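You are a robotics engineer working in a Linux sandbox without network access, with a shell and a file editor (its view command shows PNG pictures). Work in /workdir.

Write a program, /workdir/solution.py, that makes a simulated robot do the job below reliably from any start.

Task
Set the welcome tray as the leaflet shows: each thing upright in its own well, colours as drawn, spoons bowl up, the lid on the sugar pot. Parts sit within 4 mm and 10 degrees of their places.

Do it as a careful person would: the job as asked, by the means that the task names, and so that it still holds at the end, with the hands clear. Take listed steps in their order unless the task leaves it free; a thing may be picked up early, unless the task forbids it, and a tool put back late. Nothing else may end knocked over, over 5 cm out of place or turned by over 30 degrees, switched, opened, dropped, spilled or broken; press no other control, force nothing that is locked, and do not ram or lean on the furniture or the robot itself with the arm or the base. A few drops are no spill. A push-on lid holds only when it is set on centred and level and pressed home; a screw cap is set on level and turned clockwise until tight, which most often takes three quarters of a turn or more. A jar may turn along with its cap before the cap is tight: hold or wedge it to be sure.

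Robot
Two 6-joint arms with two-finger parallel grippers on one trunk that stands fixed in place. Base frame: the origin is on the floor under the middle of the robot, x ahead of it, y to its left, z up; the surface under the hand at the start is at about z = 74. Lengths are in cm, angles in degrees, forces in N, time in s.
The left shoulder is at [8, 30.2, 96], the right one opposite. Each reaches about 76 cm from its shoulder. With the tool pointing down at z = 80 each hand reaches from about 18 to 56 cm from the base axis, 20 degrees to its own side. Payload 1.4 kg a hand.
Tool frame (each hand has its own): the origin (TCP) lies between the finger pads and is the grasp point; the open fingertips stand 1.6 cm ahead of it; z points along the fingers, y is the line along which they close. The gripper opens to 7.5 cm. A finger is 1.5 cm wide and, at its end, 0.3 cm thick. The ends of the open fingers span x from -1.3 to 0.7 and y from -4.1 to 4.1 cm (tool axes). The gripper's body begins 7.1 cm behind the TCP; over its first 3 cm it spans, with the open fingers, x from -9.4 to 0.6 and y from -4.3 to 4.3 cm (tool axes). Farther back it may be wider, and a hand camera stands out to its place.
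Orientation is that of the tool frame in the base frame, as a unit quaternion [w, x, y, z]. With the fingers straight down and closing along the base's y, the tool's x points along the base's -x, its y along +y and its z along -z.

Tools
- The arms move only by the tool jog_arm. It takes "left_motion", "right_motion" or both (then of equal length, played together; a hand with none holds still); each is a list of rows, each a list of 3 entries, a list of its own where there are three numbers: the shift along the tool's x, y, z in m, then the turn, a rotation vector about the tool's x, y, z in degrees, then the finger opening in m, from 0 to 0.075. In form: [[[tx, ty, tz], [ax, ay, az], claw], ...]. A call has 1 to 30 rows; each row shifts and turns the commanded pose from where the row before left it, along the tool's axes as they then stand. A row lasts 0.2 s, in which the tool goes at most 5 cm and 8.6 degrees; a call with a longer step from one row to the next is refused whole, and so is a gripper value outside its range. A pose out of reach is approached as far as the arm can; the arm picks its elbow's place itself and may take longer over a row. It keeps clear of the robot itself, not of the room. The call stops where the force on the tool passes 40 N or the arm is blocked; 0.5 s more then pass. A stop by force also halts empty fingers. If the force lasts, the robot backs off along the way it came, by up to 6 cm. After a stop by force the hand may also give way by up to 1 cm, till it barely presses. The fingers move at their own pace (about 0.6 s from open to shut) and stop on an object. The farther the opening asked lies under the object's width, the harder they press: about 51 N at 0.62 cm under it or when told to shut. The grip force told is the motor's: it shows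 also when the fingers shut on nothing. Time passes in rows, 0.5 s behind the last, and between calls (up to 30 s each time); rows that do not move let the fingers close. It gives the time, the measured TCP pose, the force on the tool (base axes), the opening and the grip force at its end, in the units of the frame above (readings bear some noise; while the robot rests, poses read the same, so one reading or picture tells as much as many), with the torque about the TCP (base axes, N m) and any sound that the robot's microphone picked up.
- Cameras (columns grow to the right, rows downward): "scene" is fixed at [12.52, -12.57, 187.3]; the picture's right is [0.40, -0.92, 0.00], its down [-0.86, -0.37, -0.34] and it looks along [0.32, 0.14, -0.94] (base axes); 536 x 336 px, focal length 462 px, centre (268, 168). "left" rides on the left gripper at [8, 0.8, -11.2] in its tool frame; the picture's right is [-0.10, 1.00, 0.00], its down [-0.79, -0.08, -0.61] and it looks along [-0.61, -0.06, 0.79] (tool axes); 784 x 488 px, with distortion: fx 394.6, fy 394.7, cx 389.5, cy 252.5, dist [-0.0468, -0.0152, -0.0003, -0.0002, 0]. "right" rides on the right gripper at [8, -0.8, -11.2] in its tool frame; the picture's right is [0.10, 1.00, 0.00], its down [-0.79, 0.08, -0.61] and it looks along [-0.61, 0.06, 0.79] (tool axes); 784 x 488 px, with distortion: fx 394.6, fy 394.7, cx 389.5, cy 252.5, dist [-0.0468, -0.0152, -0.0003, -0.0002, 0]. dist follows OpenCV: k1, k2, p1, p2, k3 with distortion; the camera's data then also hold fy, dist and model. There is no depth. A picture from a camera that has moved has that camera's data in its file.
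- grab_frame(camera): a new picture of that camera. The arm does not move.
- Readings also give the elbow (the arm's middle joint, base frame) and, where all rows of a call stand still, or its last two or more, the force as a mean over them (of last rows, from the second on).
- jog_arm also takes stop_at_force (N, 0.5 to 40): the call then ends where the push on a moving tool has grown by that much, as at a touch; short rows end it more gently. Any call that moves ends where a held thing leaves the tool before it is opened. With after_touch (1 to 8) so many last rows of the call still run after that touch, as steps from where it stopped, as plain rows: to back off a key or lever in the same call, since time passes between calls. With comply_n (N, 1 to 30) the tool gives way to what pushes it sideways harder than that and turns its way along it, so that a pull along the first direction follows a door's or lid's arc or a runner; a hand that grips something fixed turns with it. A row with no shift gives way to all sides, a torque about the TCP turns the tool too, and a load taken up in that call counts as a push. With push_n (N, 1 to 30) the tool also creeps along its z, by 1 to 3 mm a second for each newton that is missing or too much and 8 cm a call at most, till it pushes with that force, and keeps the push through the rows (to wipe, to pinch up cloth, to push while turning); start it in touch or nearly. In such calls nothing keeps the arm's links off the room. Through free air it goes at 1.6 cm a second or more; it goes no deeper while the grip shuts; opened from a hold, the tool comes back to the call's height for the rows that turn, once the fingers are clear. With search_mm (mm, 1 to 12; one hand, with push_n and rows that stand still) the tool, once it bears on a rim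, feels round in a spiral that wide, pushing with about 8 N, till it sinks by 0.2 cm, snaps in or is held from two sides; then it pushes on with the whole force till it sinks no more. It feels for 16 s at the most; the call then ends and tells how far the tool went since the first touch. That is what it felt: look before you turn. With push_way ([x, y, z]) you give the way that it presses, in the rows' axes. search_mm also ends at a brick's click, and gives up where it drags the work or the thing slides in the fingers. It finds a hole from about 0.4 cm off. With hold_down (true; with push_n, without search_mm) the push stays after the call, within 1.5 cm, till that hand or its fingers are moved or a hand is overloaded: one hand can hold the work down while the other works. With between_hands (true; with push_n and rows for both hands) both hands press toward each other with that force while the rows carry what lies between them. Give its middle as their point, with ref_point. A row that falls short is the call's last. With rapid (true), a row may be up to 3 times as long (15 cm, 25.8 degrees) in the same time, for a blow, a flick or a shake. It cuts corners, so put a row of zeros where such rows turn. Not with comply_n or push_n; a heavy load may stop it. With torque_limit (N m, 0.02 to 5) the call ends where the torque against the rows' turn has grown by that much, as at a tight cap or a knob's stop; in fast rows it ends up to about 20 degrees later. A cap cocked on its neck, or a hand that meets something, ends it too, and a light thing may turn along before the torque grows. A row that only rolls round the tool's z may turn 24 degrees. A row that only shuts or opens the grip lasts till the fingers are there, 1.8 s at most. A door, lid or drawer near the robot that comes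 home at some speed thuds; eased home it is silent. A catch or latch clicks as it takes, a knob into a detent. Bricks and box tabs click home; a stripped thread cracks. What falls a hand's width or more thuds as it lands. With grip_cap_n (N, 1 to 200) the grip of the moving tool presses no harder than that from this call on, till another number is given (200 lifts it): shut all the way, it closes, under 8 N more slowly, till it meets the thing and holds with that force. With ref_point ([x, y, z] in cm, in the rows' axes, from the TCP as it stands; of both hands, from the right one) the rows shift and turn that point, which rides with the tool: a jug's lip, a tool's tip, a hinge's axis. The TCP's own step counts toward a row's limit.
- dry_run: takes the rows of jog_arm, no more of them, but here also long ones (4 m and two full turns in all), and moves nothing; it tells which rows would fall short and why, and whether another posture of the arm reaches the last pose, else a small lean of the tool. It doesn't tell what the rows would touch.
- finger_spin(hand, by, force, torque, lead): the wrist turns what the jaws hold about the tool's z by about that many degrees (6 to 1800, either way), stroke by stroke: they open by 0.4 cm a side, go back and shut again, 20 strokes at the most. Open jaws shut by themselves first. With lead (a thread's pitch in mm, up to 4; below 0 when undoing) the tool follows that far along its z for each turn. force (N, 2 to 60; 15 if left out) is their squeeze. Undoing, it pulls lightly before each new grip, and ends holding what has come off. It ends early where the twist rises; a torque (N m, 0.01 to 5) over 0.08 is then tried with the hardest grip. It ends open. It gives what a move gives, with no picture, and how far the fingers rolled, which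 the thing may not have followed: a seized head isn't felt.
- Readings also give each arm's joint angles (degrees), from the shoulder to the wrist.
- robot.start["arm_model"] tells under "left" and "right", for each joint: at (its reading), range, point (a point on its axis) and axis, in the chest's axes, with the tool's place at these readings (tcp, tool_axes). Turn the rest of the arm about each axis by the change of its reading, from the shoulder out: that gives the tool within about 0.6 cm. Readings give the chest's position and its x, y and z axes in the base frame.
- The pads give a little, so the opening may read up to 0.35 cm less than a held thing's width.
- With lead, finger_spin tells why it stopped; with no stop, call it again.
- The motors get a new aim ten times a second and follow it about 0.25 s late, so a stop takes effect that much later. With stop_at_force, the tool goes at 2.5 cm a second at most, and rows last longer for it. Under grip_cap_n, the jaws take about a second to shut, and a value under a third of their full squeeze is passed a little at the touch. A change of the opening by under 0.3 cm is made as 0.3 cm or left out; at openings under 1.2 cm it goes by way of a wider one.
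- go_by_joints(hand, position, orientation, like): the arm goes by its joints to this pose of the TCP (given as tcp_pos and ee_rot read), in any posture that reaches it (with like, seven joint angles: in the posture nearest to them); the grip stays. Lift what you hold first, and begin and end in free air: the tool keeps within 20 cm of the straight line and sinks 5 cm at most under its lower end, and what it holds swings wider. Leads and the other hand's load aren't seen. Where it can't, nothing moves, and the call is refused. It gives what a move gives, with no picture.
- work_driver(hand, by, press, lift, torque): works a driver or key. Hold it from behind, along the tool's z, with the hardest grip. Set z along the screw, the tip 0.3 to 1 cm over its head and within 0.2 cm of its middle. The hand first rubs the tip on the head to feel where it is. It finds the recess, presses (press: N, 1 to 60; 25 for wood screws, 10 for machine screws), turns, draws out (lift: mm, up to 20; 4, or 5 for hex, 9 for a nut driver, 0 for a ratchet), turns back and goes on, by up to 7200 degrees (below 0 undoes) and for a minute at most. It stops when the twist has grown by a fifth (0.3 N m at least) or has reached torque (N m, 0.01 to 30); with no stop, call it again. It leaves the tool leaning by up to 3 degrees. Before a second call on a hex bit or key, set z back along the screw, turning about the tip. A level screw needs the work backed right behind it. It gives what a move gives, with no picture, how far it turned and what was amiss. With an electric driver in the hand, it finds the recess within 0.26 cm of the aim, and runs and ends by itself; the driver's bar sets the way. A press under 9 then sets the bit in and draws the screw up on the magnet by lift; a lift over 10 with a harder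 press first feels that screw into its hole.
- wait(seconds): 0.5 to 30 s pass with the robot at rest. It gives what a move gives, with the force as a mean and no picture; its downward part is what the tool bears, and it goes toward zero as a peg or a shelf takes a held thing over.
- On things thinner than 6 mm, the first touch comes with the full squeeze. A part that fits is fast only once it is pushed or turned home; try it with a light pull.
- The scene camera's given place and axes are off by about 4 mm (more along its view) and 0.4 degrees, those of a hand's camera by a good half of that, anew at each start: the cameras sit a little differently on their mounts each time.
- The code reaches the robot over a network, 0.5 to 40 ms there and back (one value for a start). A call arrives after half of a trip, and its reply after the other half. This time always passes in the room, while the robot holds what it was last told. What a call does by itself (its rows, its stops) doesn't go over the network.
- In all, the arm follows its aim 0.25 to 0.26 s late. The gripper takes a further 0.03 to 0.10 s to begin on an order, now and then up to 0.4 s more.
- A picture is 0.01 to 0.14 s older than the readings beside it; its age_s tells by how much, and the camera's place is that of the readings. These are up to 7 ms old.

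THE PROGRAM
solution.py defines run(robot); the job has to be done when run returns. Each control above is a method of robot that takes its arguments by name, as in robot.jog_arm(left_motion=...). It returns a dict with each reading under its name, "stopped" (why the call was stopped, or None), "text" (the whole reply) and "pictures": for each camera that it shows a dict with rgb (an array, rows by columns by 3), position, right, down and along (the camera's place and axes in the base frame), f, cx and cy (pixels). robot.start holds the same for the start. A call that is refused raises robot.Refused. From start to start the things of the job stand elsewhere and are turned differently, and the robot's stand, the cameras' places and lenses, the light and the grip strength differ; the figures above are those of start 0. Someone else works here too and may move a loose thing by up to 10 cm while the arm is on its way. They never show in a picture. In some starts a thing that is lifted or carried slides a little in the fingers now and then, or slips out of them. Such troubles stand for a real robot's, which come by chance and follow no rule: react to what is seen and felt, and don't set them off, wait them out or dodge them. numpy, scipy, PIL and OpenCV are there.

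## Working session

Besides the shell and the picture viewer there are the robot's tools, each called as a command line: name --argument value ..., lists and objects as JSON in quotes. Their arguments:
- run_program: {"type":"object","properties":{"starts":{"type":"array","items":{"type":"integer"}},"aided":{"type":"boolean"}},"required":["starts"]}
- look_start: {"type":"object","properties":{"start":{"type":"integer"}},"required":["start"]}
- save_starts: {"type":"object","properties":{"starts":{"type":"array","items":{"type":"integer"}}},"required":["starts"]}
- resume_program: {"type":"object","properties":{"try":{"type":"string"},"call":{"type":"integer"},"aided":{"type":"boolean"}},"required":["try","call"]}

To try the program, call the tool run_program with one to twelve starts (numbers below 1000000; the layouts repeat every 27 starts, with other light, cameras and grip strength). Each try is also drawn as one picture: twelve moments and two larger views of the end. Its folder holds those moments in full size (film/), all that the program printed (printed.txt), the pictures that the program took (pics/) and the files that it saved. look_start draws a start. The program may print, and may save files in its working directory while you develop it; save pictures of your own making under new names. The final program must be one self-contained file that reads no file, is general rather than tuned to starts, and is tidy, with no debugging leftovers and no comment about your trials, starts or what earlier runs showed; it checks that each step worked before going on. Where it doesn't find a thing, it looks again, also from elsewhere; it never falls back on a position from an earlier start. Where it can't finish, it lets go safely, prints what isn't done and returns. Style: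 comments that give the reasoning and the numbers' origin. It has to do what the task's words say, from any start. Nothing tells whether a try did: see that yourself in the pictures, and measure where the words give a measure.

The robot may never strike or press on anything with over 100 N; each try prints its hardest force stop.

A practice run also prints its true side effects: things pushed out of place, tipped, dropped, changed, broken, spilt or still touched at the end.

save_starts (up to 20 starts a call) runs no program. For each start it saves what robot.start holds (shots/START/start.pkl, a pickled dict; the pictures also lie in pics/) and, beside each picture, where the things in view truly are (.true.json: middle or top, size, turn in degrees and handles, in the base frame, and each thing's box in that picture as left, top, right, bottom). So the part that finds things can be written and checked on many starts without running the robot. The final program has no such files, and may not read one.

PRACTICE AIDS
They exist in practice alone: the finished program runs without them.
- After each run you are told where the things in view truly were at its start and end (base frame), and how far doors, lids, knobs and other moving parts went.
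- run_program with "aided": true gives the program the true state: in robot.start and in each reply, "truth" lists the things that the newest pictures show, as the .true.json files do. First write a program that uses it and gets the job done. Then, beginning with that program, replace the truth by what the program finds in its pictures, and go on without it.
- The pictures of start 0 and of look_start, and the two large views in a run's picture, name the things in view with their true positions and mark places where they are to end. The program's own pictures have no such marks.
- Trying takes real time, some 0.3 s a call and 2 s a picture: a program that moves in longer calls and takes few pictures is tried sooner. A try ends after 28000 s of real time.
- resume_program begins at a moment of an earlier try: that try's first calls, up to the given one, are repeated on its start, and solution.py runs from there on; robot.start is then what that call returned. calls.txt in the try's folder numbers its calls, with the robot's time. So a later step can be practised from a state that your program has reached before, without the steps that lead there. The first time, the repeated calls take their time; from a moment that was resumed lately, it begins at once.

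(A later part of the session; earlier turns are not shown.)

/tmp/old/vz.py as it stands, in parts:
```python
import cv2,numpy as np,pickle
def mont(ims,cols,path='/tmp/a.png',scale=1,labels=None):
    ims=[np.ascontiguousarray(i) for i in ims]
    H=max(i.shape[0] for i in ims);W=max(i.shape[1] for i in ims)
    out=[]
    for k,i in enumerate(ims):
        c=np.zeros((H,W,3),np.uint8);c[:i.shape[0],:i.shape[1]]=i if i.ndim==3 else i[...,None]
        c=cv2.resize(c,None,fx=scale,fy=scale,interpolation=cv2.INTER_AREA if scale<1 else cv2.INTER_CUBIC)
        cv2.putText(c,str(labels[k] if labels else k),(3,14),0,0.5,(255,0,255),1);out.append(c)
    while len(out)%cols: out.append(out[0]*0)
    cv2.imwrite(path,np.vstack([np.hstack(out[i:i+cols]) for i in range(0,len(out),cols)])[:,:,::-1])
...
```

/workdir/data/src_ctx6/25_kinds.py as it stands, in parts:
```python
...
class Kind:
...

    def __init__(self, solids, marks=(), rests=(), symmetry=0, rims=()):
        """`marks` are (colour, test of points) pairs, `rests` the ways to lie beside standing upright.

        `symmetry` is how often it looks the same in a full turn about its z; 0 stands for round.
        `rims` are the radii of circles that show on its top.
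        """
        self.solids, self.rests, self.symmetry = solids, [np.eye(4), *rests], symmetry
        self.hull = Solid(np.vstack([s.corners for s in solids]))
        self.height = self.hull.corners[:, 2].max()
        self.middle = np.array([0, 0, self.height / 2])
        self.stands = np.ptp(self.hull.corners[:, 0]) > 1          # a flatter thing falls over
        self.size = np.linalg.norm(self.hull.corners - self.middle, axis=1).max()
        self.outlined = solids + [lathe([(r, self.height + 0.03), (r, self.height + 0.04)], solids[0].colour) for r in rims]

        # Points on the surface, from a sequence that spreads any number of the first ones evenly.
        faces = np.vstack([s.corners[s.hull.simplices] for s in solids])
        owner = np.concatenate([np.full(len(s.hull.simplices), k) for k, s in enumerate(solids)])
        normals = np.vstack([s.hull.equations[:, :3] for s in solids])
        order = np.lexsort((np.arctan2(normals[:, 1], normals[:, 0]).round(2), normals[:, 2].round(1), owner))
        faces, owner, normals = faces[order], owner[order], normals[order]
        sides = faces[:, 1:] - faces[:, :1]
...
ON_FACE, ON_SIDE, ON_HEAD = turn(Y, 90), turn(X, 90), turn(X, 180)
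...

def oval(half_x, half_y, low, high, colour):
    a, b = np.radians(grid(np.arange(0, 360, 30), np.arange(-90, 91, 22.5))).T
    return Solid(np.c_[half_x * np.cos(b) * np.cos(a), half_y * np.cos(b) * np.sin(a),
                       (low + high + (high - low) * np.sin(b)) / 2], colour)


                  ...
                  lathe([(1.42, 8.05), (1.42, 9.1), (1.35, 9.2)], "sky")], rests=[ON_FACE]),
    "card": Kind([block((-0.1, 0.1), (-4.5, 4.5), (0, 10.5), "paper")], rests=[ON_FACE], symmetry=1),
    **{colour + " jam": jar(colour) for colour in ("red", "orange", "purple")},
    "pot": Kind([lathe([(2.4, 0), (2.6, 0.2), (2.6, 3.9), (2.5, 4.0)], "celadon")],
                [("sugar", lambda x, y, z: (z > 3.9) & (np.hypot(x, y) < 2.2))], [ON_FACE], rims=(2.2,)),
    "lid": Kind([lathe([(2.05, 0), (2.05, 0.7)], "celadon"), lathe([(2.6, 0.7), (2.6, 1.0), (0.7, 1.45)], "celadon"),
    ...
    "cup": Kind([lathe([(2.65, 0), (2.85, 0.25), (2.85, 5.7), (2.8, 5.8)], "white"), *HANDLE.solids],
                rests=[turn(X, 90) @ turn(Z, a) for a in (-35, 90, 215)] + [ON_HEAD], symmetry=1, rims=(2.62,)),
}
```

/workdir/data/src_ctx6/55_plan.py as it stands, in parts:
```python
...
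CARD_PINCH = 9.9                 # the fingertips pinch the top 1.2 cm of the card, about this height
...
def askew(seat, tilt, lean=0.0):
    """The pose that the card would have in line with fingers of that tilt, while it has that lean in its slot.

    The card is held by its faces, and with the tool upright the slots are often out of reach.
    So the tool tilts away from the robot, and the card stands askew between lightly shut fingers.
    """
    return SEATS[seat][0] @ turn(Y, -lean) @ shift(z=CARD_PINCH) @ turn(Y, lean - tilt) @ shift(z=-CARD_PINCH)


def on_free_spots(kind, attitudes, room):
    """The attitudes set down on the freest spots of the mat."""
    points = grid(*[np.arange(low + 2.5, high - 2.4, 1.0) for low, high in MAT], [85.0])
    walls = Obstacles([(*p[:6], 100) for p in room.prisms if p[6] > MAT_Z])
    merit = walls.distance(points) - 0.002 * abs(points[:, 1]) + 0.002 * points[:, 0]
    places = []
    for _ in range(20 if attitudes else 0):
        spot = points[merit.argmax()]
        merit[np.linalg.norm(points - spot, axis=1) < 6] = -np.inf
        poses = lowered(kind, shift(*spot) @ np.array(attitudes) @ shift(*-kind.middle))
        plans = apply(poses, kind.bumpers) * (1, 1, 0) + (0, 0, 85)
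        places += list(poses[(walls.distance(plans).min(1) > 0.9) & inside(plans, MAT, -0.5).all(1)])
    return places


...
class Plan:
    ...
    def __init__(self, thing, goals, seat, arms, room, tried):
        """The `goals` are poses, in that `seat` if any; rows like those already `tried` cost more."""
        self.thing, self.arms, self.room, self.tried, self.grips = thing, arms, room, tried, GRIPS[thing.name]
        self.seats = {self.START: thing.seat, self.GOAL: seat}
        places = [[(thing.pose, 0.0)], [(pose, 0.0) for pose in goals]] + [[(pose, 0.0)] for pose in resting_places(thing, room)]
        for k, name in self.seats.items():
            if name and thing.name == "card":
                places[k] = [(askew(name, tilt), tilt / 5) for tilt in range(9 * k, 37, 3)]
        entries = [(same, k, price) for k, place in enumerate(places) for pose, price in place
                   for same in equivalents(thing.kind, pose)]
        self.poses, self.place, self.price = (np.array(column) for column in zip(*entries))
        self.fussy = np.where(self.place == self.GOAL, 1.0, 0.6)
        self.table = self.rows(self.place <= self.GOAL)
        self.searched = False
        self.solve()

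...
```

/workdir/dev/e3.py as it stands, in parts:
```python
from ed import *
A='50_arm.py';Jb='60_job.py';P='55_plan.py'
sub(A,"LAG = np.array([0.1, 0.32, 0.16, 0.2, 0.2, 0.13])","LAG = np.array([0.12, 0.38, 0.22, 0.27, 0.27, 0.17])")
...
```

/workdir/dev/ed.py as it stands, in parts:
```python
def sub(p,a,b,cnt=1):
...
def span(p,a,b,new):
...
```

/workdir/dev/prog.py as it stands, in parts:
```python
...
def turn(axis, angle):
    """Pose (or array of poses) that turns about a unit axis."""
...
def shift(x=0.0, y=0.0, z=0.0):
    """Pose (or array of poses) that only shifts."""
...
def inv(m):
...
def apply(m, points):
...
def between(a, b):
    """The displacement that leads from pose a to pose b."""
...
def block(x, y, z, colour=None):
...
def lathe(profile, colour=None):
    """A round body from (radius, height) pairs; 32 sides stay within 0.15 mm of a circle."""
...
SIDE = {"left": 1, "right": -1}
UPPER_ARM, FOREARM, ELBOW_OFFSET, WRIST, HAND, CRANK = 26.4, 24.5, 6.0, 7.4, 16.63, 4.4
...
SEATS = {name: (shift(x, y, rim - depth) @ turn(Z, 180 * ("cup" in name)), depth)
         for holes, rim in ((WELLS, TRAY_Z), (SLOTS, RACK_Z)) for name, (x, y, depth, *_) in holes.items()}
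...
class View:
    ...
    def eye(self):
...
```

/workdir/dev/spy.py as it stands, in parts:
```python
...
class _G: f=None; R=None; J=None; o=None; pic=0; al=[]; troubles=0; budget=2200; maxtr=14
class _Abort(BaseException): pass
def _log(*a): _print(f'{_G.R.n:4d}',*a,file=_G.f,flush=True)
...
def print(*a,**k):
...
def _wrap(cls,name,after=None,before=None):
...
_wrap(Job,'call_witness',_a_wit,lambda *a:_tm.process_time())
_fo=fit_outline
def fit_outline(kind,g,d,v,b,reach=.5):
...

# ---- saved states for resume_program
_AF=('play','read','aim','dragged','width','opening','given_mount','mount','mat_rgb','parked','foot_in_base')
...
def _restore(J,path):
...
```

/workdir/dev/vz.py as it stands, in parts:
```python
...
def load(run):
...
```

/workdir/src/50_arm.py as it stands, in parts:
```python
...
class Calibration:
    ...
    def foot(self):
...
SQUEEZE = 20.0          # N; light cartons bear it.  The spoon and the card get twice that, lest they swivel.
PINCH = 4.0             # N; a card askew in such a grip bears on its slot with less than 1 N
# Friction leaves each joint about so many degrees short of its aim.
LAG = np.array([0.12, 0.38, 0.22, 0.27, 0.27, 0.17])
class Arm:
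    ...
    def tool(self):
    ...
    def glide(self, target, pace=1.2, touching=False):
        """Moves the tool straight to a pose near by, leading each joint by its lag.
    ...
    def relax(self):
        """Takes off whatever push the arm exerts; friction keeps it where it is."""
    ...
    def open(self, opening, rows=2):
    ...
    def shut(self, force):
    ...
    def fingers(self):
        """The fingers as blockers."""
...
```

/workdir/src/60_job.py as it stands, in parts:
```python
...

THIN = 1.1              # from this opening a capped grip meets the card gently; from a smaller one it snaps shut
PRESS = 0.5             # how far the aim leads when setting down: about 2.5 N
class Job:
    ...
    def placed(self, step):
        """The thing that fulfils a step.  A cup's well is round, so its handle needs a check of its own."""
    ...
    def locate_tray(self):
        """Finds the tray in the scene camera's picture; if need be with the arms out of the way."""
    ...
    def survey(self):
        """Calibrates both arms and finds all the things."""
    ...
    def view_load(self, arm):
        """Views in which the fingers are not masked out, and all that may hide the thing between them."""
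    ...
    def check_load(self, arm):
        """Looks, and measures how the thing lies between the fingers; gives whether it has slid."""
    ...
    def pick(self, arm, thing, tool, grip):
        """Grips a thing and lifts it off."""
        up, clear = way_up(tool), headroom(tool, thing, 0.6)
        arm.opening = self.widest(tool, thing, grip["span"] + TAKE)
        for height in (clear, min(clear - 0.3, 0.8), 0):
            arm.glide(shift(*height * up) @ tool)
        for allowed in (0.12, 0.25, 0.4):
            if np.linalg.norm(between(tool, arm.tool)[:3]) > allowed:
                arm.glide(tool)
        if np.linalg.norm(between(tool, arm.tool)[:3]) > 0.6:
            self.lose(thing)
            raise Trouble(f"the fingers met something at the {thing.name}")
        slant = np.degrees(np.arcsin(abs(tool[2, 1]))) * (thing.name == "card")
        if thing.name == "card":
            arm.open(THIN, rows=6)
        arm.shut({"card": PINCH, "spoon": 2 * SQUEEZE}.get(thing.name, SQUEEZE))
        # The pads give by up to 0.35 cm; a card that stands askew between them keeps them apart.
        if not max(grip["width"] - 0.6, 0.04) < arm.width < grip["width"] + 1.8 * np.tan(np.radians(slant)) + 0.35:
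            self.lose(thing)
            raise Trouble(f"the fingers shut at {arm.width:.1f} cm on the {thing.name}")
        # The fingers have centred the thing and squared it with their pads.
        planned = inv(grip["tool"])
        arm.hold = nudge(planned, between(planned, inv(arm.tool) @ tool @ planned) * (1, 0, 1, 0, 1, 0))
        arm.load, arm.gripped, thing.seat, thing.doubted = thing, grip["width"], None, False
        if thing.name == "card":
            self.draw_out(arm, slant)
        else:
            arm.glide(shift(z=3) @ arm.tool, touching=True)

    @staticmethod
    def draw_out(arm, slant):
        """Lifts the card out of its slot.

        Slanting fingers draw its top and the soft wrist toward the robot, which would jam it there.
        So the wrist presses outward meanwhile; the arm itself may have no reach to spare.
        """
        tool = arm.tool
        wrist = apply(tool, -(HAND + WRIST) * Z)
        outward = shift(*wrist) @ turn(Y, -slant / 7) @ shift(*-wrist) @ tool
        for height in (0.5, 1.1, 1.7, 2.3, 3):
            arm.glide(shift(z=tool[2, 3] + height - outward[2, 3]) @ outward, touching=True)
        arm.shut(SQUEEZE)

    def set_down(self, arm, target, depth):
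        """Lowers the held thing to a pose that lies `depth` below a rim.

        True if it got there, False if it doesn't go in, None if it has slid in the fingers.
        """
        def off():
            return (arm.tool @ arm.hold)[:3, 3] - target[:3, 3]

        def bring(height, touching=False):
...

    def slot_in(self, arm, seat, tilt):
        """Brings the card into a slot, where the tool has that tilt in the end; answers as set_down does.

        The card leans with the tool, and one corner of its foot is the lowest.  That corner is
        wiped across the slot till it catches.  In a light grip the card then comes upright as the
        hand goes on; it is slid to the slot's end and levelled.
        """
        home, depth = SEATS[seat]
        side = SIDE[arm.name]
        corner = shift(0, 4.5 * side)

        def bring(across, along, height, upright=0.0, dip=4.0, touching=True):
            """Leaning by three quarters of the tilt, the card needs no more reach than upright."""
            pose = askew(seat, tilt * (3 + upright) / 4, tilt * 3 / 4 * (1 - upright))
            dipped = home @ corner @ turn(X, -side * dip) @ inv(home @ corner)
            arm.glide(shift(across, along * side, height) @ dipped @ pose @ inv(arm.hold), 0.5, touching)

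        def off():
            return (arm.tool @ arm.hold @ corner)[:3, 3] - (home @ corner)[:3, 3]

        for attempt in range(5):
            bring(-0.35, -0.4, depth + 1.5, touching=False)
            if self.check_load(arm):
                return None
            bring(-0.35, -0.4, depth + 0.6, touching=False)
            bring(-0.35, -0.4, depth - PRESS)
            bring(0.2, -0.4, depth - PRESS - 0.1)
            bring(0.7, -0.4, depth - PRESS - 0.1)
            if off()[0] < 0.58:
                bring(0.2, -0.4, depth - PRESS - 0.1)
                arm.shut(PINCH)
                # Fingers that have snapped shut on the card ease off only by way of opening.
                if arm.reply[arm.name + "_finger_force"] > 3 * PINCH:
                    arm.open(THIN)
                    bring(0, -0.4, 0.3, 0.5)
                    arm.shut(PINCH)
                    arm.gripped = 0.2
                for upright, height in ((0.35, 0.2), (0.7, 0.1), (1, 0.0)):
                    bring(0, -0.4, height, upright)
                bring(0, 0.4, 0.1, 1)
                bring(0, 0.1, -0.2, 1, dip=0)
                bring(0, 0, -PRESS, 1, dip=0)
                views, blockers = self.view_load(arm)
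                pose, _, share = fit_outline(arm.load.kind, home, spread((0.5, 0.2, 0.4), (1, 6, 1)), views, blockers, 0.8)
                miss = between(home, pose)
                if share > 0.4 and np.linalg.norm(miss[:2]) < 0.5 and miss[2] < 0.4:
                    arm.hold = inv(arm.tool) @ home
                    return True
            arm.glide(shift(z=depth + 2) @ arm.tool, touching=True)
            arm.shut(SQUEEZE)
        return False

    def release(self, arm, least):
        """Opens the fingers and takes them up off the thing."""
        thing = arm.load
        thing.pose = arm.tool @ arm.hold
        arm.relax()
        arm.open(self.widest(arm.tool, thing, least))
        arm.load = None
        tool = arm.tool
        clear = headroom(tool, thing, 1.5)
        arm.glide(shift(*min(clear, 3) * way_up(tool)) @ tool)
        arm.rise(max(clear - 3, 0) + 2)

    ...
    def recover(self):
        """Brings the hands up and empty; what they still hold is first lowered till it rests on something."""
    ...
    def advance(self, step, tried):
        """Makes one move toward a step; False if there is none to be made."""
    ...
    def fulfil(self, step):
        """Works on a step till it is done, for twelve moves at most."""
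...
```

View /tmp/a.png

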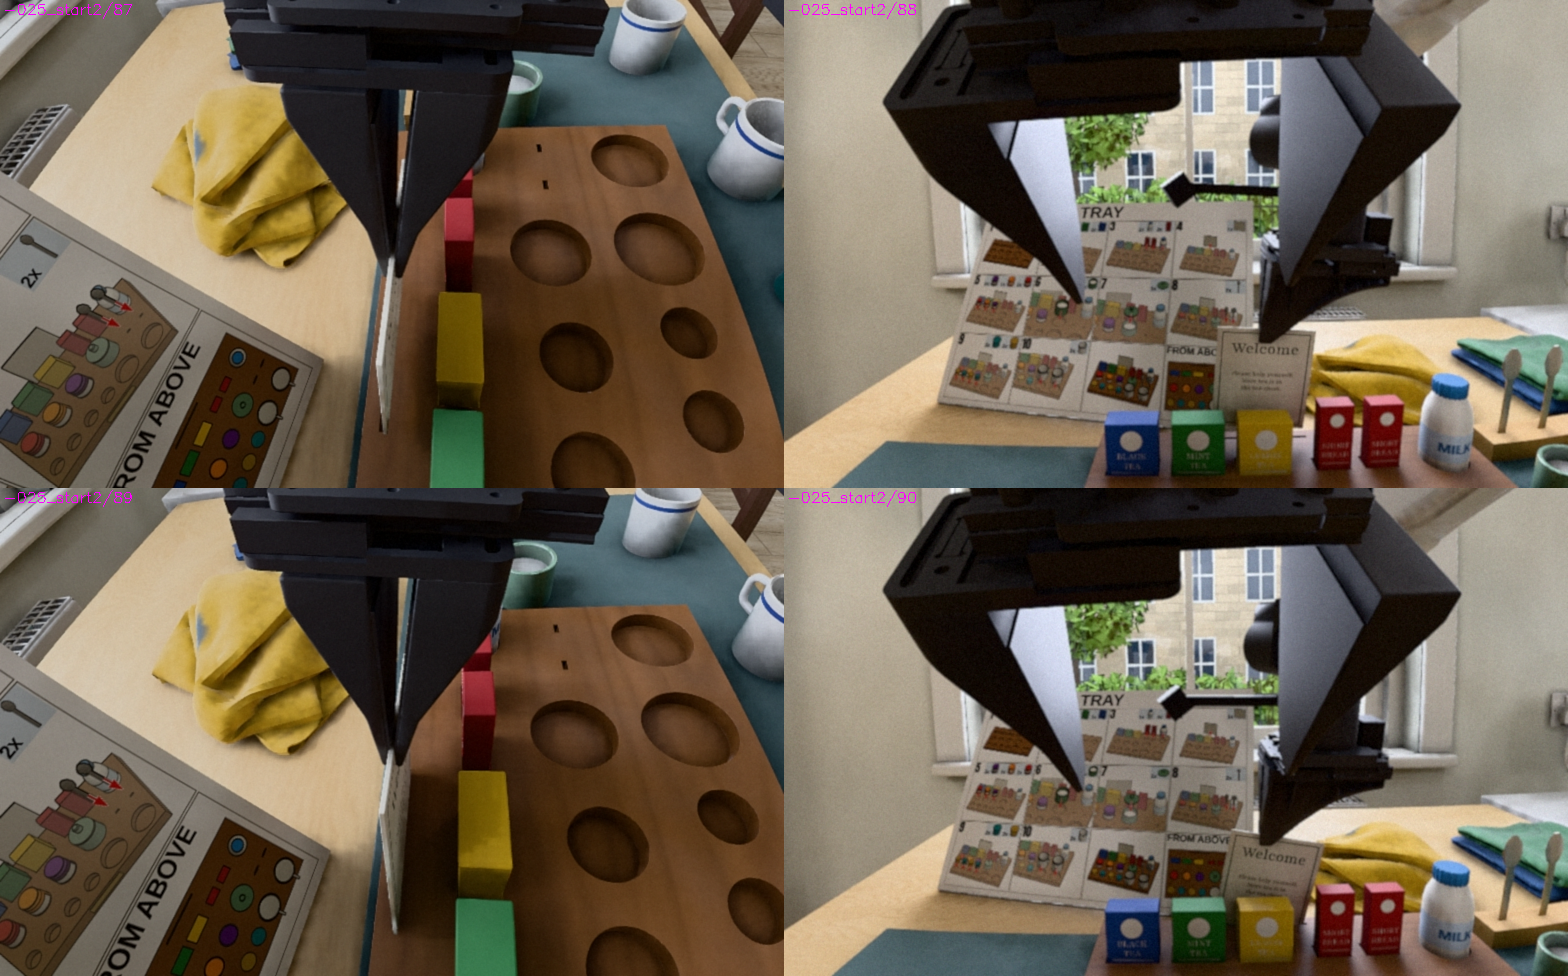

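```bash
cd /workdir/dev; cat cache.py; sed -n 1,60p ov.py; grep -n "witness" ../runs/025_start2/log.txt | sed -n 8,13p;  grep " pic " ../runs/025_start2/log.txt | awk '$1>=486 && $1<=520'
```

```text
# cache.py RUN: per-picture cache of a run (png-encoded) for quick access
import sys,pickle,os,glob,cv2
def rundir(r):
    return r if 'start' in r else sorted(glob.glob(f'/workdir/runs/*_start{r}'))[-1].split('/')[-1]
def frames(run):
    run=rundir(run);p=f'/workdir/data/r{run}.pkl'
    if os.path.exists(p): return pickle.load(open(p,'rb'))
    f=open(f'/workdir/runs/{run}/log.pkl','rb');out={};last=None
    while True:
        try: name,kw,r=pickle.load(f)
        except Exception: break
        if name=='grab_frame': pic=list(r['pictures'].values())[0];tr=r.get('truth');cam=kw['camera']
        if name in('jog_arm','start'): last=r
        if name=='note' and kw['kind']=='state':
            if kw['pose'] is not None: out[kw['pic']]=dict(pose=kw['pose'],truth=tr,cam=cam,pic=pic,first=kw['things'],extra=kw.get('extra'),width=last[cam+'_width'])
            if kw['pic'] in out: out[kw['pic']]['things']=kw['things']
    return out
def pic(f): return {**f['pic'],'rgb':cv2.imdecode(f['pic']['rgb'],1)}
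# ov.py RUN pic[:name[:radius]] ...   overlays of believed outlines
from prog import *
import vz,sys,glob
from cache import frames,pic
def draw(f,name=None,R=None,n=480,marks=True):
    v=View(pic(f),f["pose"]);T=[Thing(a,p) for a,p,_ in f['things']];T+=[Thing(a,p) for a,p,_ in f['first'] if a not in [t.name for t in T]]
    if name:
        th=min([t for t in T if t.name.startswith(name)],key=lambda t:np.linalg.norm(t.centre-v.eye))
        u=v.project(th.centre);R=(R or th.kind.size*1.3)*v.lens.focal[0]/((th.centre-v.eye)@v.pose[:3,2]);k=n/2/R;size=(n,n)
    else: u=np.array([392,244]);k=1;size=(784,488)
    o=np.array(size)/2
    im=cv2.warpAffine(v.rgb,np.array([[k,0,o[0]-k*u[0]],[0,k,o[1]-k*u[1]]]),size,flags=cv2.INTER_CUBIC)
    bl=[b for t in T for b in t.blockers(0)]
    if marks:
      for t in T:
        for p in (v.project(outline(t.kind,t.pose,v,FIXED+[b for o2 in T if o2 is not t for b in o2.blockers(0)])[0])-u)*k+o: cv2.circle(im,tuple(int(round(x)) for x in p),int(k>1.5),(255,0,255),-1)
      P=LANDMARKS[LANDMARKS[:,9]==0,:3];P=P[v.sees(P,bl)]
      for p in (v.project(P)-u)*k+o: cv2.circle(im,tuple(int(round(x)) for x in p),int(k>1.5),(0,255,255),-1)
    return im[::-1,::-1]
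if __name__=='__main__':
    F=frames(sys.argv[1]);ims=[];lab=[]
    for a in sys.argv[2:]:
        p=a.lstrip('-').split(':');ims.append(draw(F[int(p[0])],p[1] if len(p)>1 else None,float(p[2]) if len(p)>2 else None,marks=a[0]!='-'));lab.append(a)
    vz.mont(ims,min(len(ims),3 if ims[0].shape[1]<500 else 2),labels=lab)
282: 351   witness dist 36 angle 75 slant 69 cpu 0.4
316: 393   witness dist 42 angle 54 slant 66 cpu 0.4
346: 424   witness dist 43 angle 47 slant 74 cpu 0.3
353: 433   witness dist 43 angle 49 slant 74 cpu 0.3
395: 485   witness dist 37 angle 74 slant 55 cpu 0.4
402: 494   witness dist 27 angle 80 slant 49 cpu 0.3
 487   pic 103 right 266/0.93 d0.01,0.02
 488   pic 104 left 232/0.86 d0.02,0.04
 496   pic 105 right 277/0.90 d0.02,0.04
 497   pic 106 left 37/0.47 d0.03,0.03 50/0.63 d0.10,0.05
 513   pic 107 right 244/0.92 d0.04,0.05
 514   pic 108 left 54/0.68 d0.01,0.01
 519   pic 109 right 269/0.83 d0.02,0.02
 520   pic 110 left 48/0.62 d0.01,0.00
```

```bash
cd /workdir/dev; python ov.py 025_start2 -104:card:8 -106:card:8 -110:card:8 104:card:8 106:card:8 110:card:8 -109:card:8 109:card:8 -105:card:8
```

```text
(no output)
```

View /tmp/a.png

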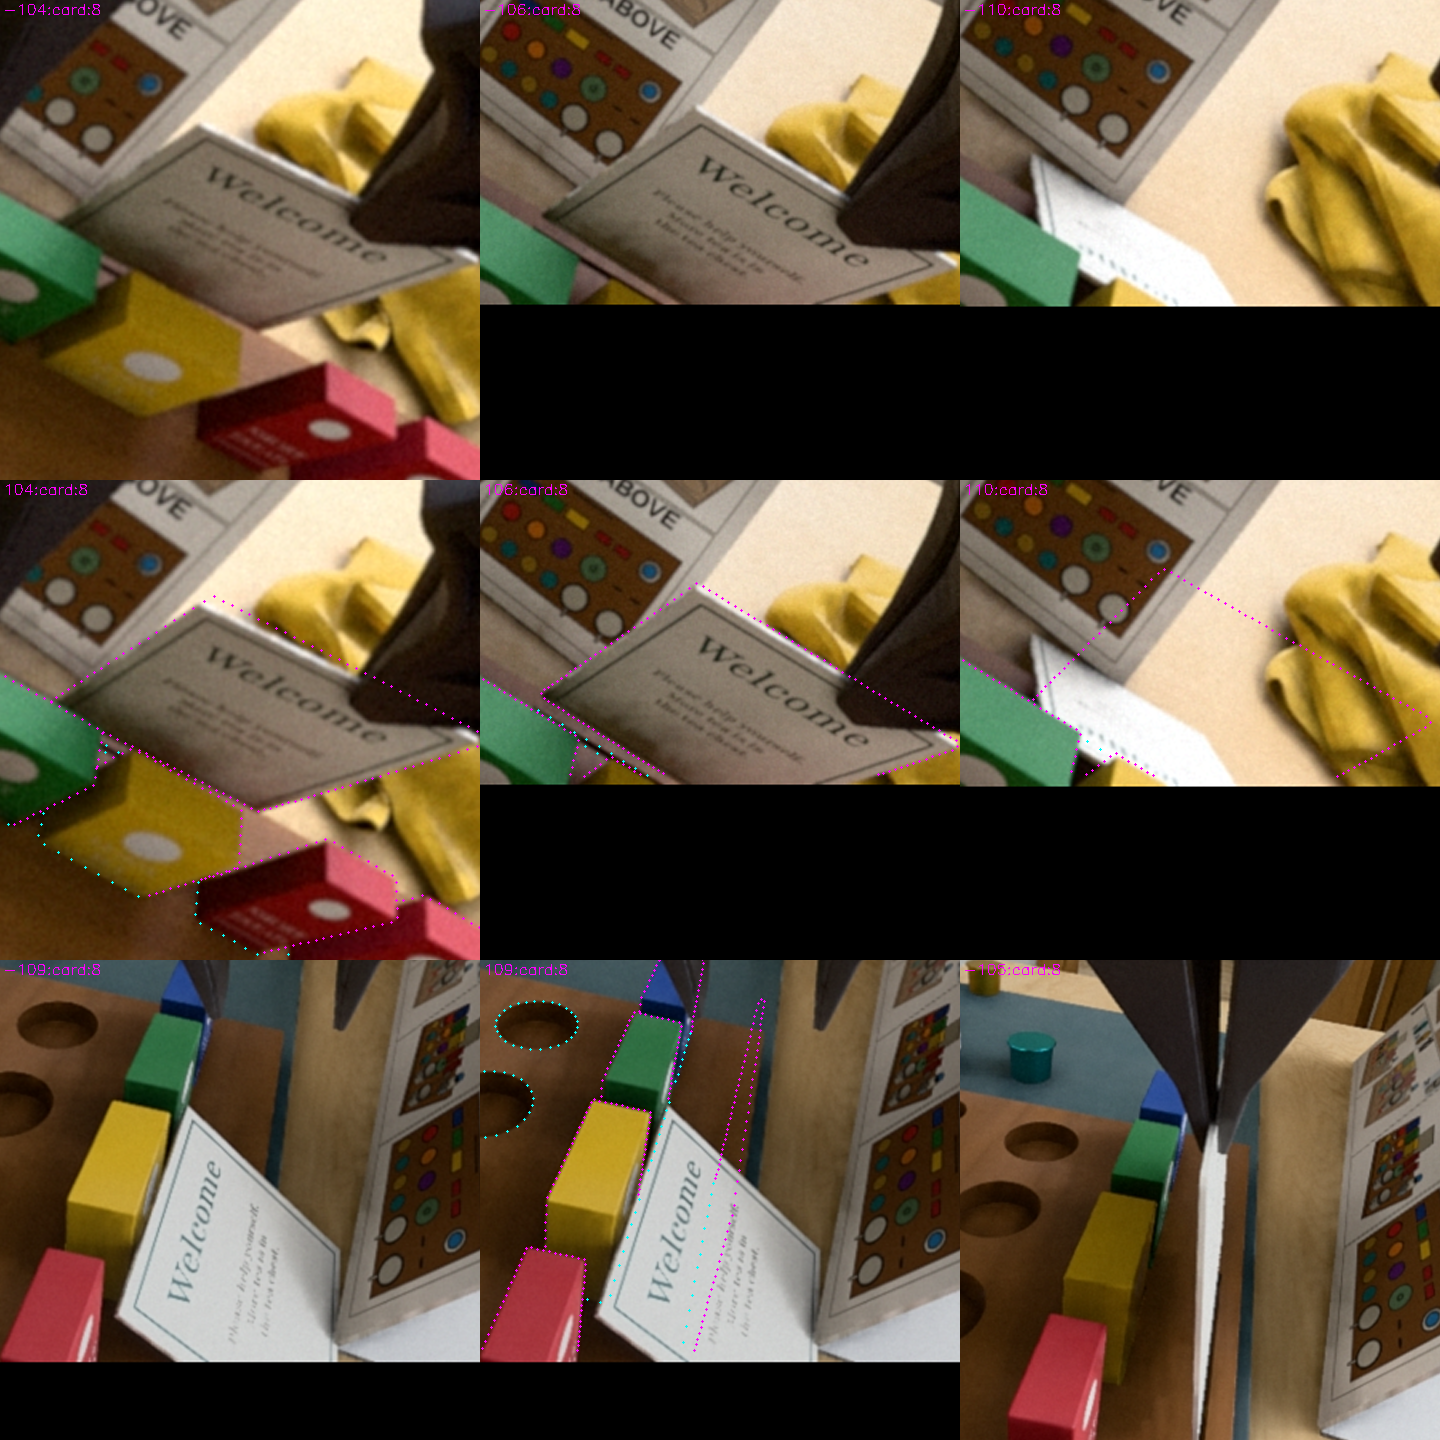

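```bash
cd /workdir/dev; cat > /tmp/e1.py <<'EOF'
from ed import *
sub('25_kinds.py','symmetry=0, rims=()):','symmetry=0, lines=()):')
sub('25_kinds.py','`rims` are the radii of circles that show on its top.','`lines` are thin plates whose outlines show on its surface.')
sub('25_kinds.py','''solids + [lathe([(r, self.height + 0.03), (r, self.height + 0.04)], solids[0].colour) for r in rims]''','''[*solids, *lines]''')
sub('25_kinds.py','''def oval(''','''def rim(radius, height, colour):
    return lathe([(radius, height + 0.03), (radius, height + 0.04)], colour)


def oval(''')
sub('25_kinds.py','rims=(2.2,)','lines=[rim(2.2, 4.0, "celadon")]')
sub('25_kinds.py','rims=(2.62,)','lines=[rim(2.62, 5.8, "white")]')
sub('25_kinds.py','''"paper")], rests=[ON_FACE], symmetry=1),''','''"paper")], rests=[ON_FACE], symmetry=1,
                 lines=[block((0.13 * side, 0.14 * side), (-4.1, 4.1), (0.4, 10.1), "paper") for side in (1, -1)]),''')
sub('50_arm.py','''PINCH = 4.0             # N; a card askew in such a grip bears on its slot with less than 1 N
''','')
sub('55_plan.py','''    So the tool tilts away from the robot, and the card stands askew between lightly shut fingers.
''','''    So the tool tilts away from the robot, and the card stands askew between the fingers.
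''')
sub('55_plan.py','''def on_free_spots''','''def swung(tool, angle):
    """The tool turned away from the robot about the wrist; a degree is 0.4 cm at the fingers and 0.6 at the card's foot."""
    wrist = apply(tool, -(HAND + WRIST) * Z)
    return shift(*wrist) @ turn(Y, -angle) @ shift(*-wrist) @ tool


def on_free_spots''')
span('60_job.py','THIN = 1.1','PRESS =','''FORK = 1.5              # an opening in which the card stands freely, however askew
''')
span('60_job.py','''        slant = np.degrees(np.arcsin''','''        # The pads give by up''','''        gripping = arm.tool
        arm.shut(SQUEEZE * (1 if thing.kind.stands else 2))
''')
sub('60_job.py','''grip["width"] + 1.8 * np.tan(np.radians(slant)) + 0.35:''','''grip["width"] + (0.9 if thing.name == "card" else 0.35):''')
sub('60_job.py','between(planned, inv(arm.tool) @ tool @ planned)','between(planned, inv(gripping) @ tool @ planned)')
sub('60_job.py','self.draw_out(arm, slant)','self.draw_out(arm, gripping)')
span('60_job.py','''    def draw_out''','''    def set_down''','''    def draw_out(arm, tool):
        """Lifts the card out of its slot, from where the tool stood before the fingers shut.

        Slanting fingers wring the card and so draw its top, with the soft wrist, toward the robot.
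        That would jam it in the slot; so the wrist leans outward till the top is back in place.
        """
        lead = 0.0
        for height in (0, 0, 0.4, 0.8, 1.2, 1.7, 3):
            lead = np.clip(lead + (tool[0, 3] + 0.1 - arm.tool[0, 3]) / 0.4, 0, 8)
            arm.glide(swung(shift(z=height) @ tool, lead), touching=True)

''')
span('60_job.py','''    def slot_in''','''    def release''','''    def slot_in(self, arm, seat, tilt):
        """Brings the card into a slot, where the tool has that tilt in the end; answers as set_down does.

        The card leans with the tool, and one corner of its foot is the lowest.  That corner is
        pushed across the slot like a chisel, so that it digs in, and then along to the slot's end.
        The fingers open to a fork and push the card's top upright; it sinks by its own weight.
        """
        (home, depth), card, side = SEATS[seat], arm.load, SIDE[arm.name]
        corner = np.array([-0.1, 4.5 * side, 0])
        end = apply(home, corner * Y) + depth * Z
        # Leaning by three quarters of the tilt, the card needs no more reach than upright.
        attitude = turn(X, -6 * side) @ turn(Y, -0.75 * tilt) @ shift(*-corner)

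        def bring(across, along, height, swing=0.0, touching=True):
            arm.glide(swung(shift(*end + (across, along * side, height)) @ attitude @ inv(arm.hold), swing), 0.3, touching)

        def off():
            return (apply(arm.tool @ arm.hold, corner) - end) * (1, side, 1)

        for attempt in range(6):
            bring(0.3, -0.5, 1.5, touching=False)
            if self.check_load(arm):
                return None
            for height in (0.7, 0.3):
                bring(0.3, -0.5, height, touching=False)
            bring(0.3, -0.5, -PRESS)
            bring(0.3, -0.5, -PRESS, swing=-2)
            bring(-0.3, 0.9, -PRESS)
            bring(0, 0.3, -PRESS - 0.2)
            self.check_load(arm)
            across, along, height = off()
            if not (abs(across) < 0.22 and along > -0.2 and height < -0.1):
                arm.glide(shift(z=1.5 - height) @ arm.tool, touching=True)
                continue
            arm.relax()
            arm.open(FORK)
            fork = shift(z=CARD_PINCH + 0.4 - apply(arm.hold, Z * 0)[2] * 0) @ arm.hold
            for upright, height in ((0.5, 0.3), (1.0, 0.1), (1.15, 0), (1.0, 0)):
                arm.glide(shift(z=height) @ askew(seat, tilt * (3 + upright) / 4, 0.75 * tilt * (1 - upright)) @ inv(arm.hold), 0.5)
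            card.pose, card.seat = home, seat
            views, blockers = self.view_load(arm)
            seen = examine("card", home, views, blockers, 0.9)
            if seen.seat and seen.share > 0.6:
                arm.hold = inv(arm.tool) @ seen.pose
                return True
            gripping = arm.tool
            arm.shut(2 * SQUEEZE)
            arm.gripped, card.seat = 0.2, None
            self.draw_out(arm, gripping)
        return False

''')
sub('60_job.py','''            fork = shift(z=CARD_PINCH + 0.4 - apply(arm.hold, Z * 0)[2] * 0) @ arm.hold
''','')
sub('55_plan.py','range(9 * k, 37, 3)','range(12 * k, 37, 3)')
EOF
PYTHONPATH=. python /tmp/e1.py
cat > xc.py <<'EOF'
# only the card, several times
def _work(J):
    if _RES: _restore(J,_RES)
    else: J.locate_tray(); J.survey()
    _G.maxtr=6; _G.budget=_G.R.n+_CB
    J.fulfil('card')
    for k in range(_AGAIN):
        if J.placed('card'):
            _log('===== again')
            try: J.advance('card',[])
            except Trouble as t:
                print(t); J.recover(); J.fulfil('card')
    raise _Abort()
Job.work=_work
_RES=None;_AGAIN=1;_CB=250
_ex=examine
def examine(name,g,v,b,reach=.5,known=False):
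    r=_ex(name,g,v,b,reach,known)
    if name=='card' and _G.J.arms[0].load: _log('  slotfit',between(SEATS['card'][0],r.pose),r.seat,f's{r.share:.2f}')
    return r
def _cn(arm,T): return apply(T@arm.hold,np.array([-.1,4.5*SIDE[arm.name],0]))-(10.25,2+4.5*SIDE[arm.name],77.4)
def _a_gl(arm,r,b,t,*a,**k):
    if arm.load and arm.load.name=='card':
        near=abs(arm.tool[1,3])<15
        _log('     cc','aim',_cn(arm,t) if near else t[:3,3],'is',_cn(arm,arm.tool) if near else arm.tool[:3,3],'w',arm.width,'f',arm.reply[arm.name+'_finger_force'])
_wrap(Arm,'glide',_a_gl)
_wrap(Job,'check_load',lambda J,r,b,arm:_log('     cc seen',_cn(arm,arm.tool),between(np.eye(4),arm.load.pose)[3:]))
_wrap(Job,'confirm',lambda J,r,b,th,v:_log('     cardpose',between(SEATS['card'][0],_G.seen.pose)) if th.name=='card' and _G.seen and th.seat!='card 2' else None)
EOF
python - <<'EOF'
s=open('/workdir/dev/spy.py').read()
i=s.index('_fo=fit_outline');j=s.index('# ---- saved states')
open('/workdir/dev/spy.py','w').write(s[:i]+s[j:])
EOF
python build.py rec spy xc; python -c "import prog"; cat cc.sh
```

```text
grep -E "PICK|PUT|DOWN| cc |slotfit|load|PRINT|shut|cardpose|witness|Error|confirm card" $(ls -d ../runs/*_start$1 | tail -1)/log.txt | sed -n "$2p" | cut -c1-140 | sed 's/  */ /g'
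```

run_program --starts '[8,2]' --aided true

```text
start 8: the program ran to its end; ended at 394 s after 246 calls; force stops 0; side effects: none; picture: runs/026_start8/film.png
truly, at the start (base frame, cm): blue tea carton middle [63.8, 14.9, 78.4], turned 59.0 degrees; green tea carton middle [61.5, 31.5, 78.4], turned -90.0 degrees; yellow tea carton middle [61.5, 23.7, 78.4], turned -90.0 degrees; shortbread packet middle [47.4, 34.6, 79.0], turned 84.0 degrees; shortbread packet middle [55.1, 22.8, 79.0], turned 49.0 degrees; small milk bottle middle [50.8, 16.4, 79.8], turned 82.0 degrees; mini red jam jar middle [46.5, 24.9, 77.4], turned 85.0 degrees; mini orange jam jar middle [45.0, 16.5, 77.4], turned -90.0 degrees; mini purple jam jar middle [42.7, 33.2, 77.4], turned -94.0 degrees; gold coffee capsule middle [36.0, 9.0, 76.7], turned 66.0 degrees; teal coffee capsule middle [35.0, 2.4, 76.7], turned -2.0 degrees; gold coffee capsule middle [53.6, 30.5, 76.7], turned -8.0 degrees; teal coffee capsule middle [36.5, -5.3, 76.7], turned 21.0 degrees; blue rimmed cup middle [38.7, -30.7, 78.1], turned -172.0 degrees; coffee spoon middle [62.4, -30.2, 80.9], turned -90.0 degrees; blue rimmed cup middle [45.2, -40.6, 78.1], turned 154.0 degrees
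truly, at the end (base frame, cm): blue tea carton middle [63.8, 14.9, 78.4], turned 59.0 degrees; green tea carton middle [61.5, 31.5, 78.4], turned -90.0 degrees; yellow tea carton middle [61.5, 23.7, 78.4], turned -90.0 degrees; shortbread packet middle [47.4, 34.6, 79.0], turned 84.0 degrees; shortbread packet middle [55.1, 22.8, 79.0], turned 49.0 degrees; small milk bottle middle [50.8, 16.4, 79.8], turned 82.0 degrees; mini red jam jar middle [46.5, 24.9, 77.4], turned 85.0 degrees; mini orange jam jar middle [45.0, 16.5, 77.4], turned -90.0 degrees; mini purple jam jar middle [42.7, 33.2, 77.4], turned -94.0 degrees; gold coffee capsule middle [36.0, 9.0, 76.7], turned 66.0 degrees; teal coffee capsule middle [35.0, 2.4, 76.7], turned -2.0 degrees; gold coffee capsule middle [53.6, 30.5, 76.7], turned -8.0 degrees; teal coffee capsule middle [36.5, -5.3, 76.7], turned 21.0 degrees; blue rimmed cup middle [38.7, -30.7, 78.1], turned -172.0 degrees; coffee spoon middle [62.4, -30.2, 80.9], turned -90.0 degrees; blue rimmed cup middle [45.2, -40.6, 78.1], turned 154.0 degrees
aborted

start 2: the program ran to its end; ended at 402 s after 257 calls; force stops 0; side effects: none; picture: runs/026_start2/film.png
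truly, at the start (base frame, cm): blue tea carton middle [51.5, 15.9, 78.4], turned -90.0 degrees; green tea carton middle [50.7, 32.1, 78.4], turned 54.0 degrees; yellow tea carton middle [48.6, 23.1, 78.4], turned 133.0 degrees; shortbread packet middle [40.7, 34.9, 79.0], turned -103.0 degrees; shortbread packet middle [35.6, 23.8, 79.0], turned -163.0 degrees; small milk bottle middle [43.5, 17.0, 79.8], turned -90.0 degrees; mini red jam jar middle [27.5, 10.6, 77.4], turned -175.0 degrees; mini orange jam jar middle [24.5, 0.6, 77.4], turned -79.0 degrees; mini purple jam jar middle [30.2, 16.7, 77.4], turned 85.0 degrees; gold coffee capsule middle [26.3, 34.0, 76.7], turned 32.0 degrees; teal coffee capsule middle [37.4, 18.1, 76.7], turned 138.0 degrees; gold coffee capsule middle [24.4, 23.7, 76.7], turned -148.0 degrees; teal coffee capsule middle [26.1, -11.0, 76.7], turned -30.0 degrees; blue rimmed cup middle [26.3, -22.5, 78.1], turned -68.0 degrees; coffee spoon middle [52.4, -30.2, 80.9], turned -90.0 degrees; blue rimmed cup middle [29.4, -38.8, 78.1], turned -151.0 degrees
truly, at the end (base frame, cm): blue tea carton middle [51.5, 15.9, 78.4], turned -90.0 degrees; green tea carton middle [50.7, 32.1, 78.4], turned 54.0 degrees; yellow tea carton middle [48.6, 23.1, 78.4], turned 133.0 degrees; shortbread packet middle [40.7, 34.9, 79.0], turned -103.0 degrees; small milk bottle middle [43.5, 17.0, 79.8], turned -90.0 degrees; gold coffee capsule middle [26.3, 34.0, 76.7], turned 32.0 degrees; teal coffee capsule middle [26.1, -11.0, 76.7], turned -30.0 degrees; blue rimmed cup middle [26.3, -22.5, 78.1], turned -68.0 degrees; coffee spoon middle [52.4, -30.2, 80.9], turned -90.0 degrees; blue rimmed cup middle [29.4, -38.8, 78.1], turned -151.0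 degrees; green sugar pot middle [44.3, -30.4, 77.2], turned 87.0 degrees; sugar pot lid middle [46.9, -41.1, 76.5], turned -61.0 degrees; welcome card middle [53.7, -5.4, 81.0], turned -90.0 degrees; walnut welcome tray middle [43.2, -7.5, 76.3], turned -90.0 degrees; tray goods board middle [39.0, -7.5, 75.6], turned -90.0 degrees; yellow t-shirt middle [68.7, -24.5, 76.2], its own corners (two of the hem, then the upper outer ends) [[63.7, -26.8, 74.3], [69.1, -23.9, 74.2], [71.9, -30.7, 74.1], [64.3, -13.0, 74.1]], the middle of its top edge [73.2, -21.0, 74.2], 22% lying open
aborted
```

```bash
cd /workdir/dev; bash cc.sh 8 1,75
```

```text
 86 confirm card True card 2 c0.31 s0.67 d0.08 [ 9.09 -36.74 80.93] 
 90 PICK card right [ 9.09 -36.74 80.93] lean 0 w0.2 site [ 0. 0. 10.3] [-21. 56. -38. 49. 8. 71.]
 101 shut (40.0,) 0.42 34.6
 102 cc aim [ 9.25 -36.61 86.48] is [ 8.15 -36.46 86.1 ] w 0.44 f 35.6
 103 cc aim [ 9.81 -36.61 86.75] is [ 8.2 -36.45 86.14] w 0.44 f 34.9
 104 cc aim [ 10.32 -36.61 87.42] is [ 8.23 -36.44 86.16] w 0.42 f 34.4
 105 cc aim [ 10.81 -36.61 88.08] is [ 8.26 -36.42 86.26] w 0.42 f 35.1
 106 cc aim [ 11.25 -36.61 88.74] is [ 8.26 -36.42 86.35] w 0.42 f 33.9
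 107 cc aim [ 11.62 -36.61 89.46] is [ 8.36 -36.39 86.75] w 0.4 f 33.5
 108 cc aim [ 11.62 -36.61 90.76] is [ 11.35 -36.72 90.41] w 0.12 f 32.4
 112 witness dist 38 angle 40 slant 65 cpu 0.3
 112 PUT [10.25 2. 76.5 ] 0.9 lean 27 [ 23. 59. -43. 49. -10. 110.]
 113 cc aim [0.3 0.5 1.5] is [0.39 0.52 1.21] w 0.12 f 31.8
 115 load s0.80 w0.12 dh [-0.01 0.03 0.05 -0.28 -0.58 -0.24] foot [10.73 2.57 79.1 ] 
 115 cc seen [0.38 0.59 1.25] [ 5.22 -20.62 -0.94]
 116 cc aim [0.3 0.5 0.7] is [0.33 0.4 0.7 ] w 0.12 f 32.0
 117 cc aim [0.3 0.5 0.3] is [0.29 0.53 0.38] w 0.12 f 32.1
 118 cc aim [ 0.3 0.5 -0.5] is [0.43 0.61 0.35] w 0.12 f 31.9
 119 cc aim [-0.86 0.5 -0.89] is [0.14 0.78 0.26] w 0.12 f 31.2
 120 cc aim [-0.3 -0.9 -0.5] is [0.23 0.29 0.29] w 0.12 f 31.8
 121 cc aim [ 0. -0.3 -0.7] is [0.37 0.36 0.28] w 0.12 f 32.4
 123 load s0.85 w0.12 dh [-0.02 0.01 0.02 -0.15 -0.14 0.2 ] foot [10.67 2.36 78.36] 
 123 cc seen [0.33 0.4 0.34] [ 7.33 -21.12 -1.26]
 124 cc aim [0.33 0.4 1.5 ] is [0.27 0.38 1.38] w 0.12 f 31.7
 125 cc aim [0.3 0.5 1.5] is [0.37 0.5 1.51] w 0.12 f 31.4
 127 load s0.76 w0.12 dh [-0.06 0. 0.03 0.2 -0.12 -0.4 ] foot [10.73 2.38 79.4 ] 
 127 cc seen [0.41 0.41 1.49] [ 6.11 -20.08 -0.82]
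 128 cc aim [0.3 0.5 0.7] is [0.23 0.41 0.44] w 0.12 f 31.9
 129 cc aim [0.3 0.5 0.3] is [0.24 0.53 0.41] w 0.12 f 32.1
 130 cc aim [ 0.3 0.5 -0.5] is [0.53 0.57 0.35] w 0.12 f 31.9
 131 cc aim [-0.86 0.5 -0.89] is [0.17 0.69 0.18] w 0.12 f 31.8
 132 cc aim [-0.3 -0.9 -0.5] is [0.25 0.3 0.26] w 0.12 f 32.1
 133 cc aim [ 0. -0.3 -0.7] is [0.41 0.32 0.28] w 0.12 f 31.6
 135 load s0.81 w0.12 dh [ 0.04 0.01 0.03 -0.19 -0.22 0.34] foot [10.7 2.44 78.29] 
 135 cc seen [0.35 0.49 0.28] [ 7.27 -21.42 -1.45]
 136 cc aim [0.35 0.49 1.5 ] is [0.41 0.57 1.62] w 0.12 f 32.5
 137 cc aim [0.3 0.5 1.5] is [0.35 0.34 1.53] w 0.12 f 32.2
 139 load s0.80 w0.12 dh [-0.07 -0. 0.01 0.18 -0.32 -0.29] foot [10.7 2.2 79.4] 
 139 cc seen [0.35 0.23 1.52] [ 5.6 -20.01 -1.06]
 140 cc aim [0.3 0.5 0.7] is [0.53 0.59 1.02] w 0.12 f 31.9
 141 cc aim [0.3 0.5 0.3] is [0.33 0.55 0.38] w 0.12 f 31.6
 142 cc aim [ 0.3 0.5 -0.5] is [0.42 0.52 0.24] w 0.12 f 31.9
 143 cc aim [-0.86 0.5 -0.9 ] is [0.14 0.66 0.15] w 0.12 f 32.0
 144 cc aim [-0.3 -0.9 -0.5] is [0.26 0.27 0.21] w 0.12 f 32.0
 145 cc aim [-0. -0.3 -0.7] is [0.44 0.3 0.23] w 0.12 f 32.0
 147 load s0.83 w0.12 dh [ 0.04 -0.01 -0.03 -0.01 -0.09 0.25] foot [10.66 2.35 78.32] 
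 147 cc seen [0.33 0.4 0.31] [ 7.31 -21.15 -1.23]
 148 cc aim [0.33 0.4 1.5 ] is [0.19 0.4 1.19] w 0.12 f 32.4
 149 cc aim [0.3 0.5 1.5] is [0.28 0.29 1.32] w 0.12 f 32.1
 151 load s0.79 w0.12 dh [-0.05 0.01 0.03 -0.03 -0.37 -0.2 ] foot [10.66 2.19 79.21] 
 151 cc seen [0.3 0.22 1.32] [ 5.67 -20.17 -1.29]
 152 cc aim [0.3 0.5 0.7] is [0.23 0.47 0.38] w 0.12 f 31.7
 153 cc aim [0.3 0.5 0.3] is [0.39 0.54 0.38] w 0.12 f 31.9
 154 cc aim [ 0.3 0.5 -0.5] is [0.47 0.58 0.31] w 0.12 f 31.6
 155 cc aim [-0.86 0.5 -0.89] is [0.13 0.73 0.17] w 0.12 f 32.6
 156 cc aim [-0.3 -0.9 -0.5] is [0.21 0.36 0.23] w 0.12 f 32.3
 157 cc aim [ 0. -0.3 -0.7] is [0.35 0.29 0.26] w 0.12 f 32.4
 159 load s0.83 w0.12 dh [-0. -0. -0.05 -0.1 -0.2 0.25] foot [10.62 2.31 78.32] 
 159 cc seen [0.28 0.35 0.33] [ 7.02 -20.98 -1.18]
 160 cc aim [0.28 0.35 1.5 ] is [0.23 0.42 1.38] w 0.12 f 31.7
 161 cc aim [0.3 0.5 1.5] is [0.37 0.33 1.43] w 0.12 f 31.7
 163 load s0.78 w0.12 dh [-0.03 0.01 0.07 0.23 -0.25 -0.39] foot [10.73 2.28 79.27] 
 163 cc seen [0.38 0.3 1.38] [ 5.72 -20.03 -1.1 ]
 164 cc aim [0.3 0.5 0.7] is [0.23 0.52 0.66] w 0.12 f 32.2
 165 cc aim [0.3 0.5 0.3] is [0.27 0.48 0.32] w 0.12 f 32.0
 166 cc aim [ 0.3 0.5 -0.5] is [0.38 0.55 0.22] w 0.12 f 31.8
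 167 cc aim [-0.86 0.5 -0.9 ] is [0.15 0.66 0.17] w 0.12 f 32.4
 168 cc aim [-0.3 -0.9 -0.5] is [0.21 0.28 0.2 ] w 0.12 f 32.0
 169 cc aim [ 0. -0.3 -0.7] is [0.27 0.29 0.2 ] w 0.12 f 32.1
 171 load s0.85 w0.12 dh [-0.03 0.02 -0.07 -0.39 0.1 0.37] foot [10.59 2.25 78.33] 
 171 cc seen [0.26 0.3 0.31] [ 7.5 -21.37 -1.22]
 172 cc aim [0.26 0.3 1.5 ] is [0.18 0.29 1.33] w 0.12 f 32.2
 173 cc aim [0.3 0.5 1.5] is [0.5 0.27 1.53] w 0.12 f 31.9
 175 load s0.79 w0.12 dh [-0.02 -0.02 0.06 0.4 -0.27 -0.34] foot [10.8 2.18 79.34] 
 175 cc seen [0.47 0.2 1.46] [ 5.62 -19.78 -0.83]
```

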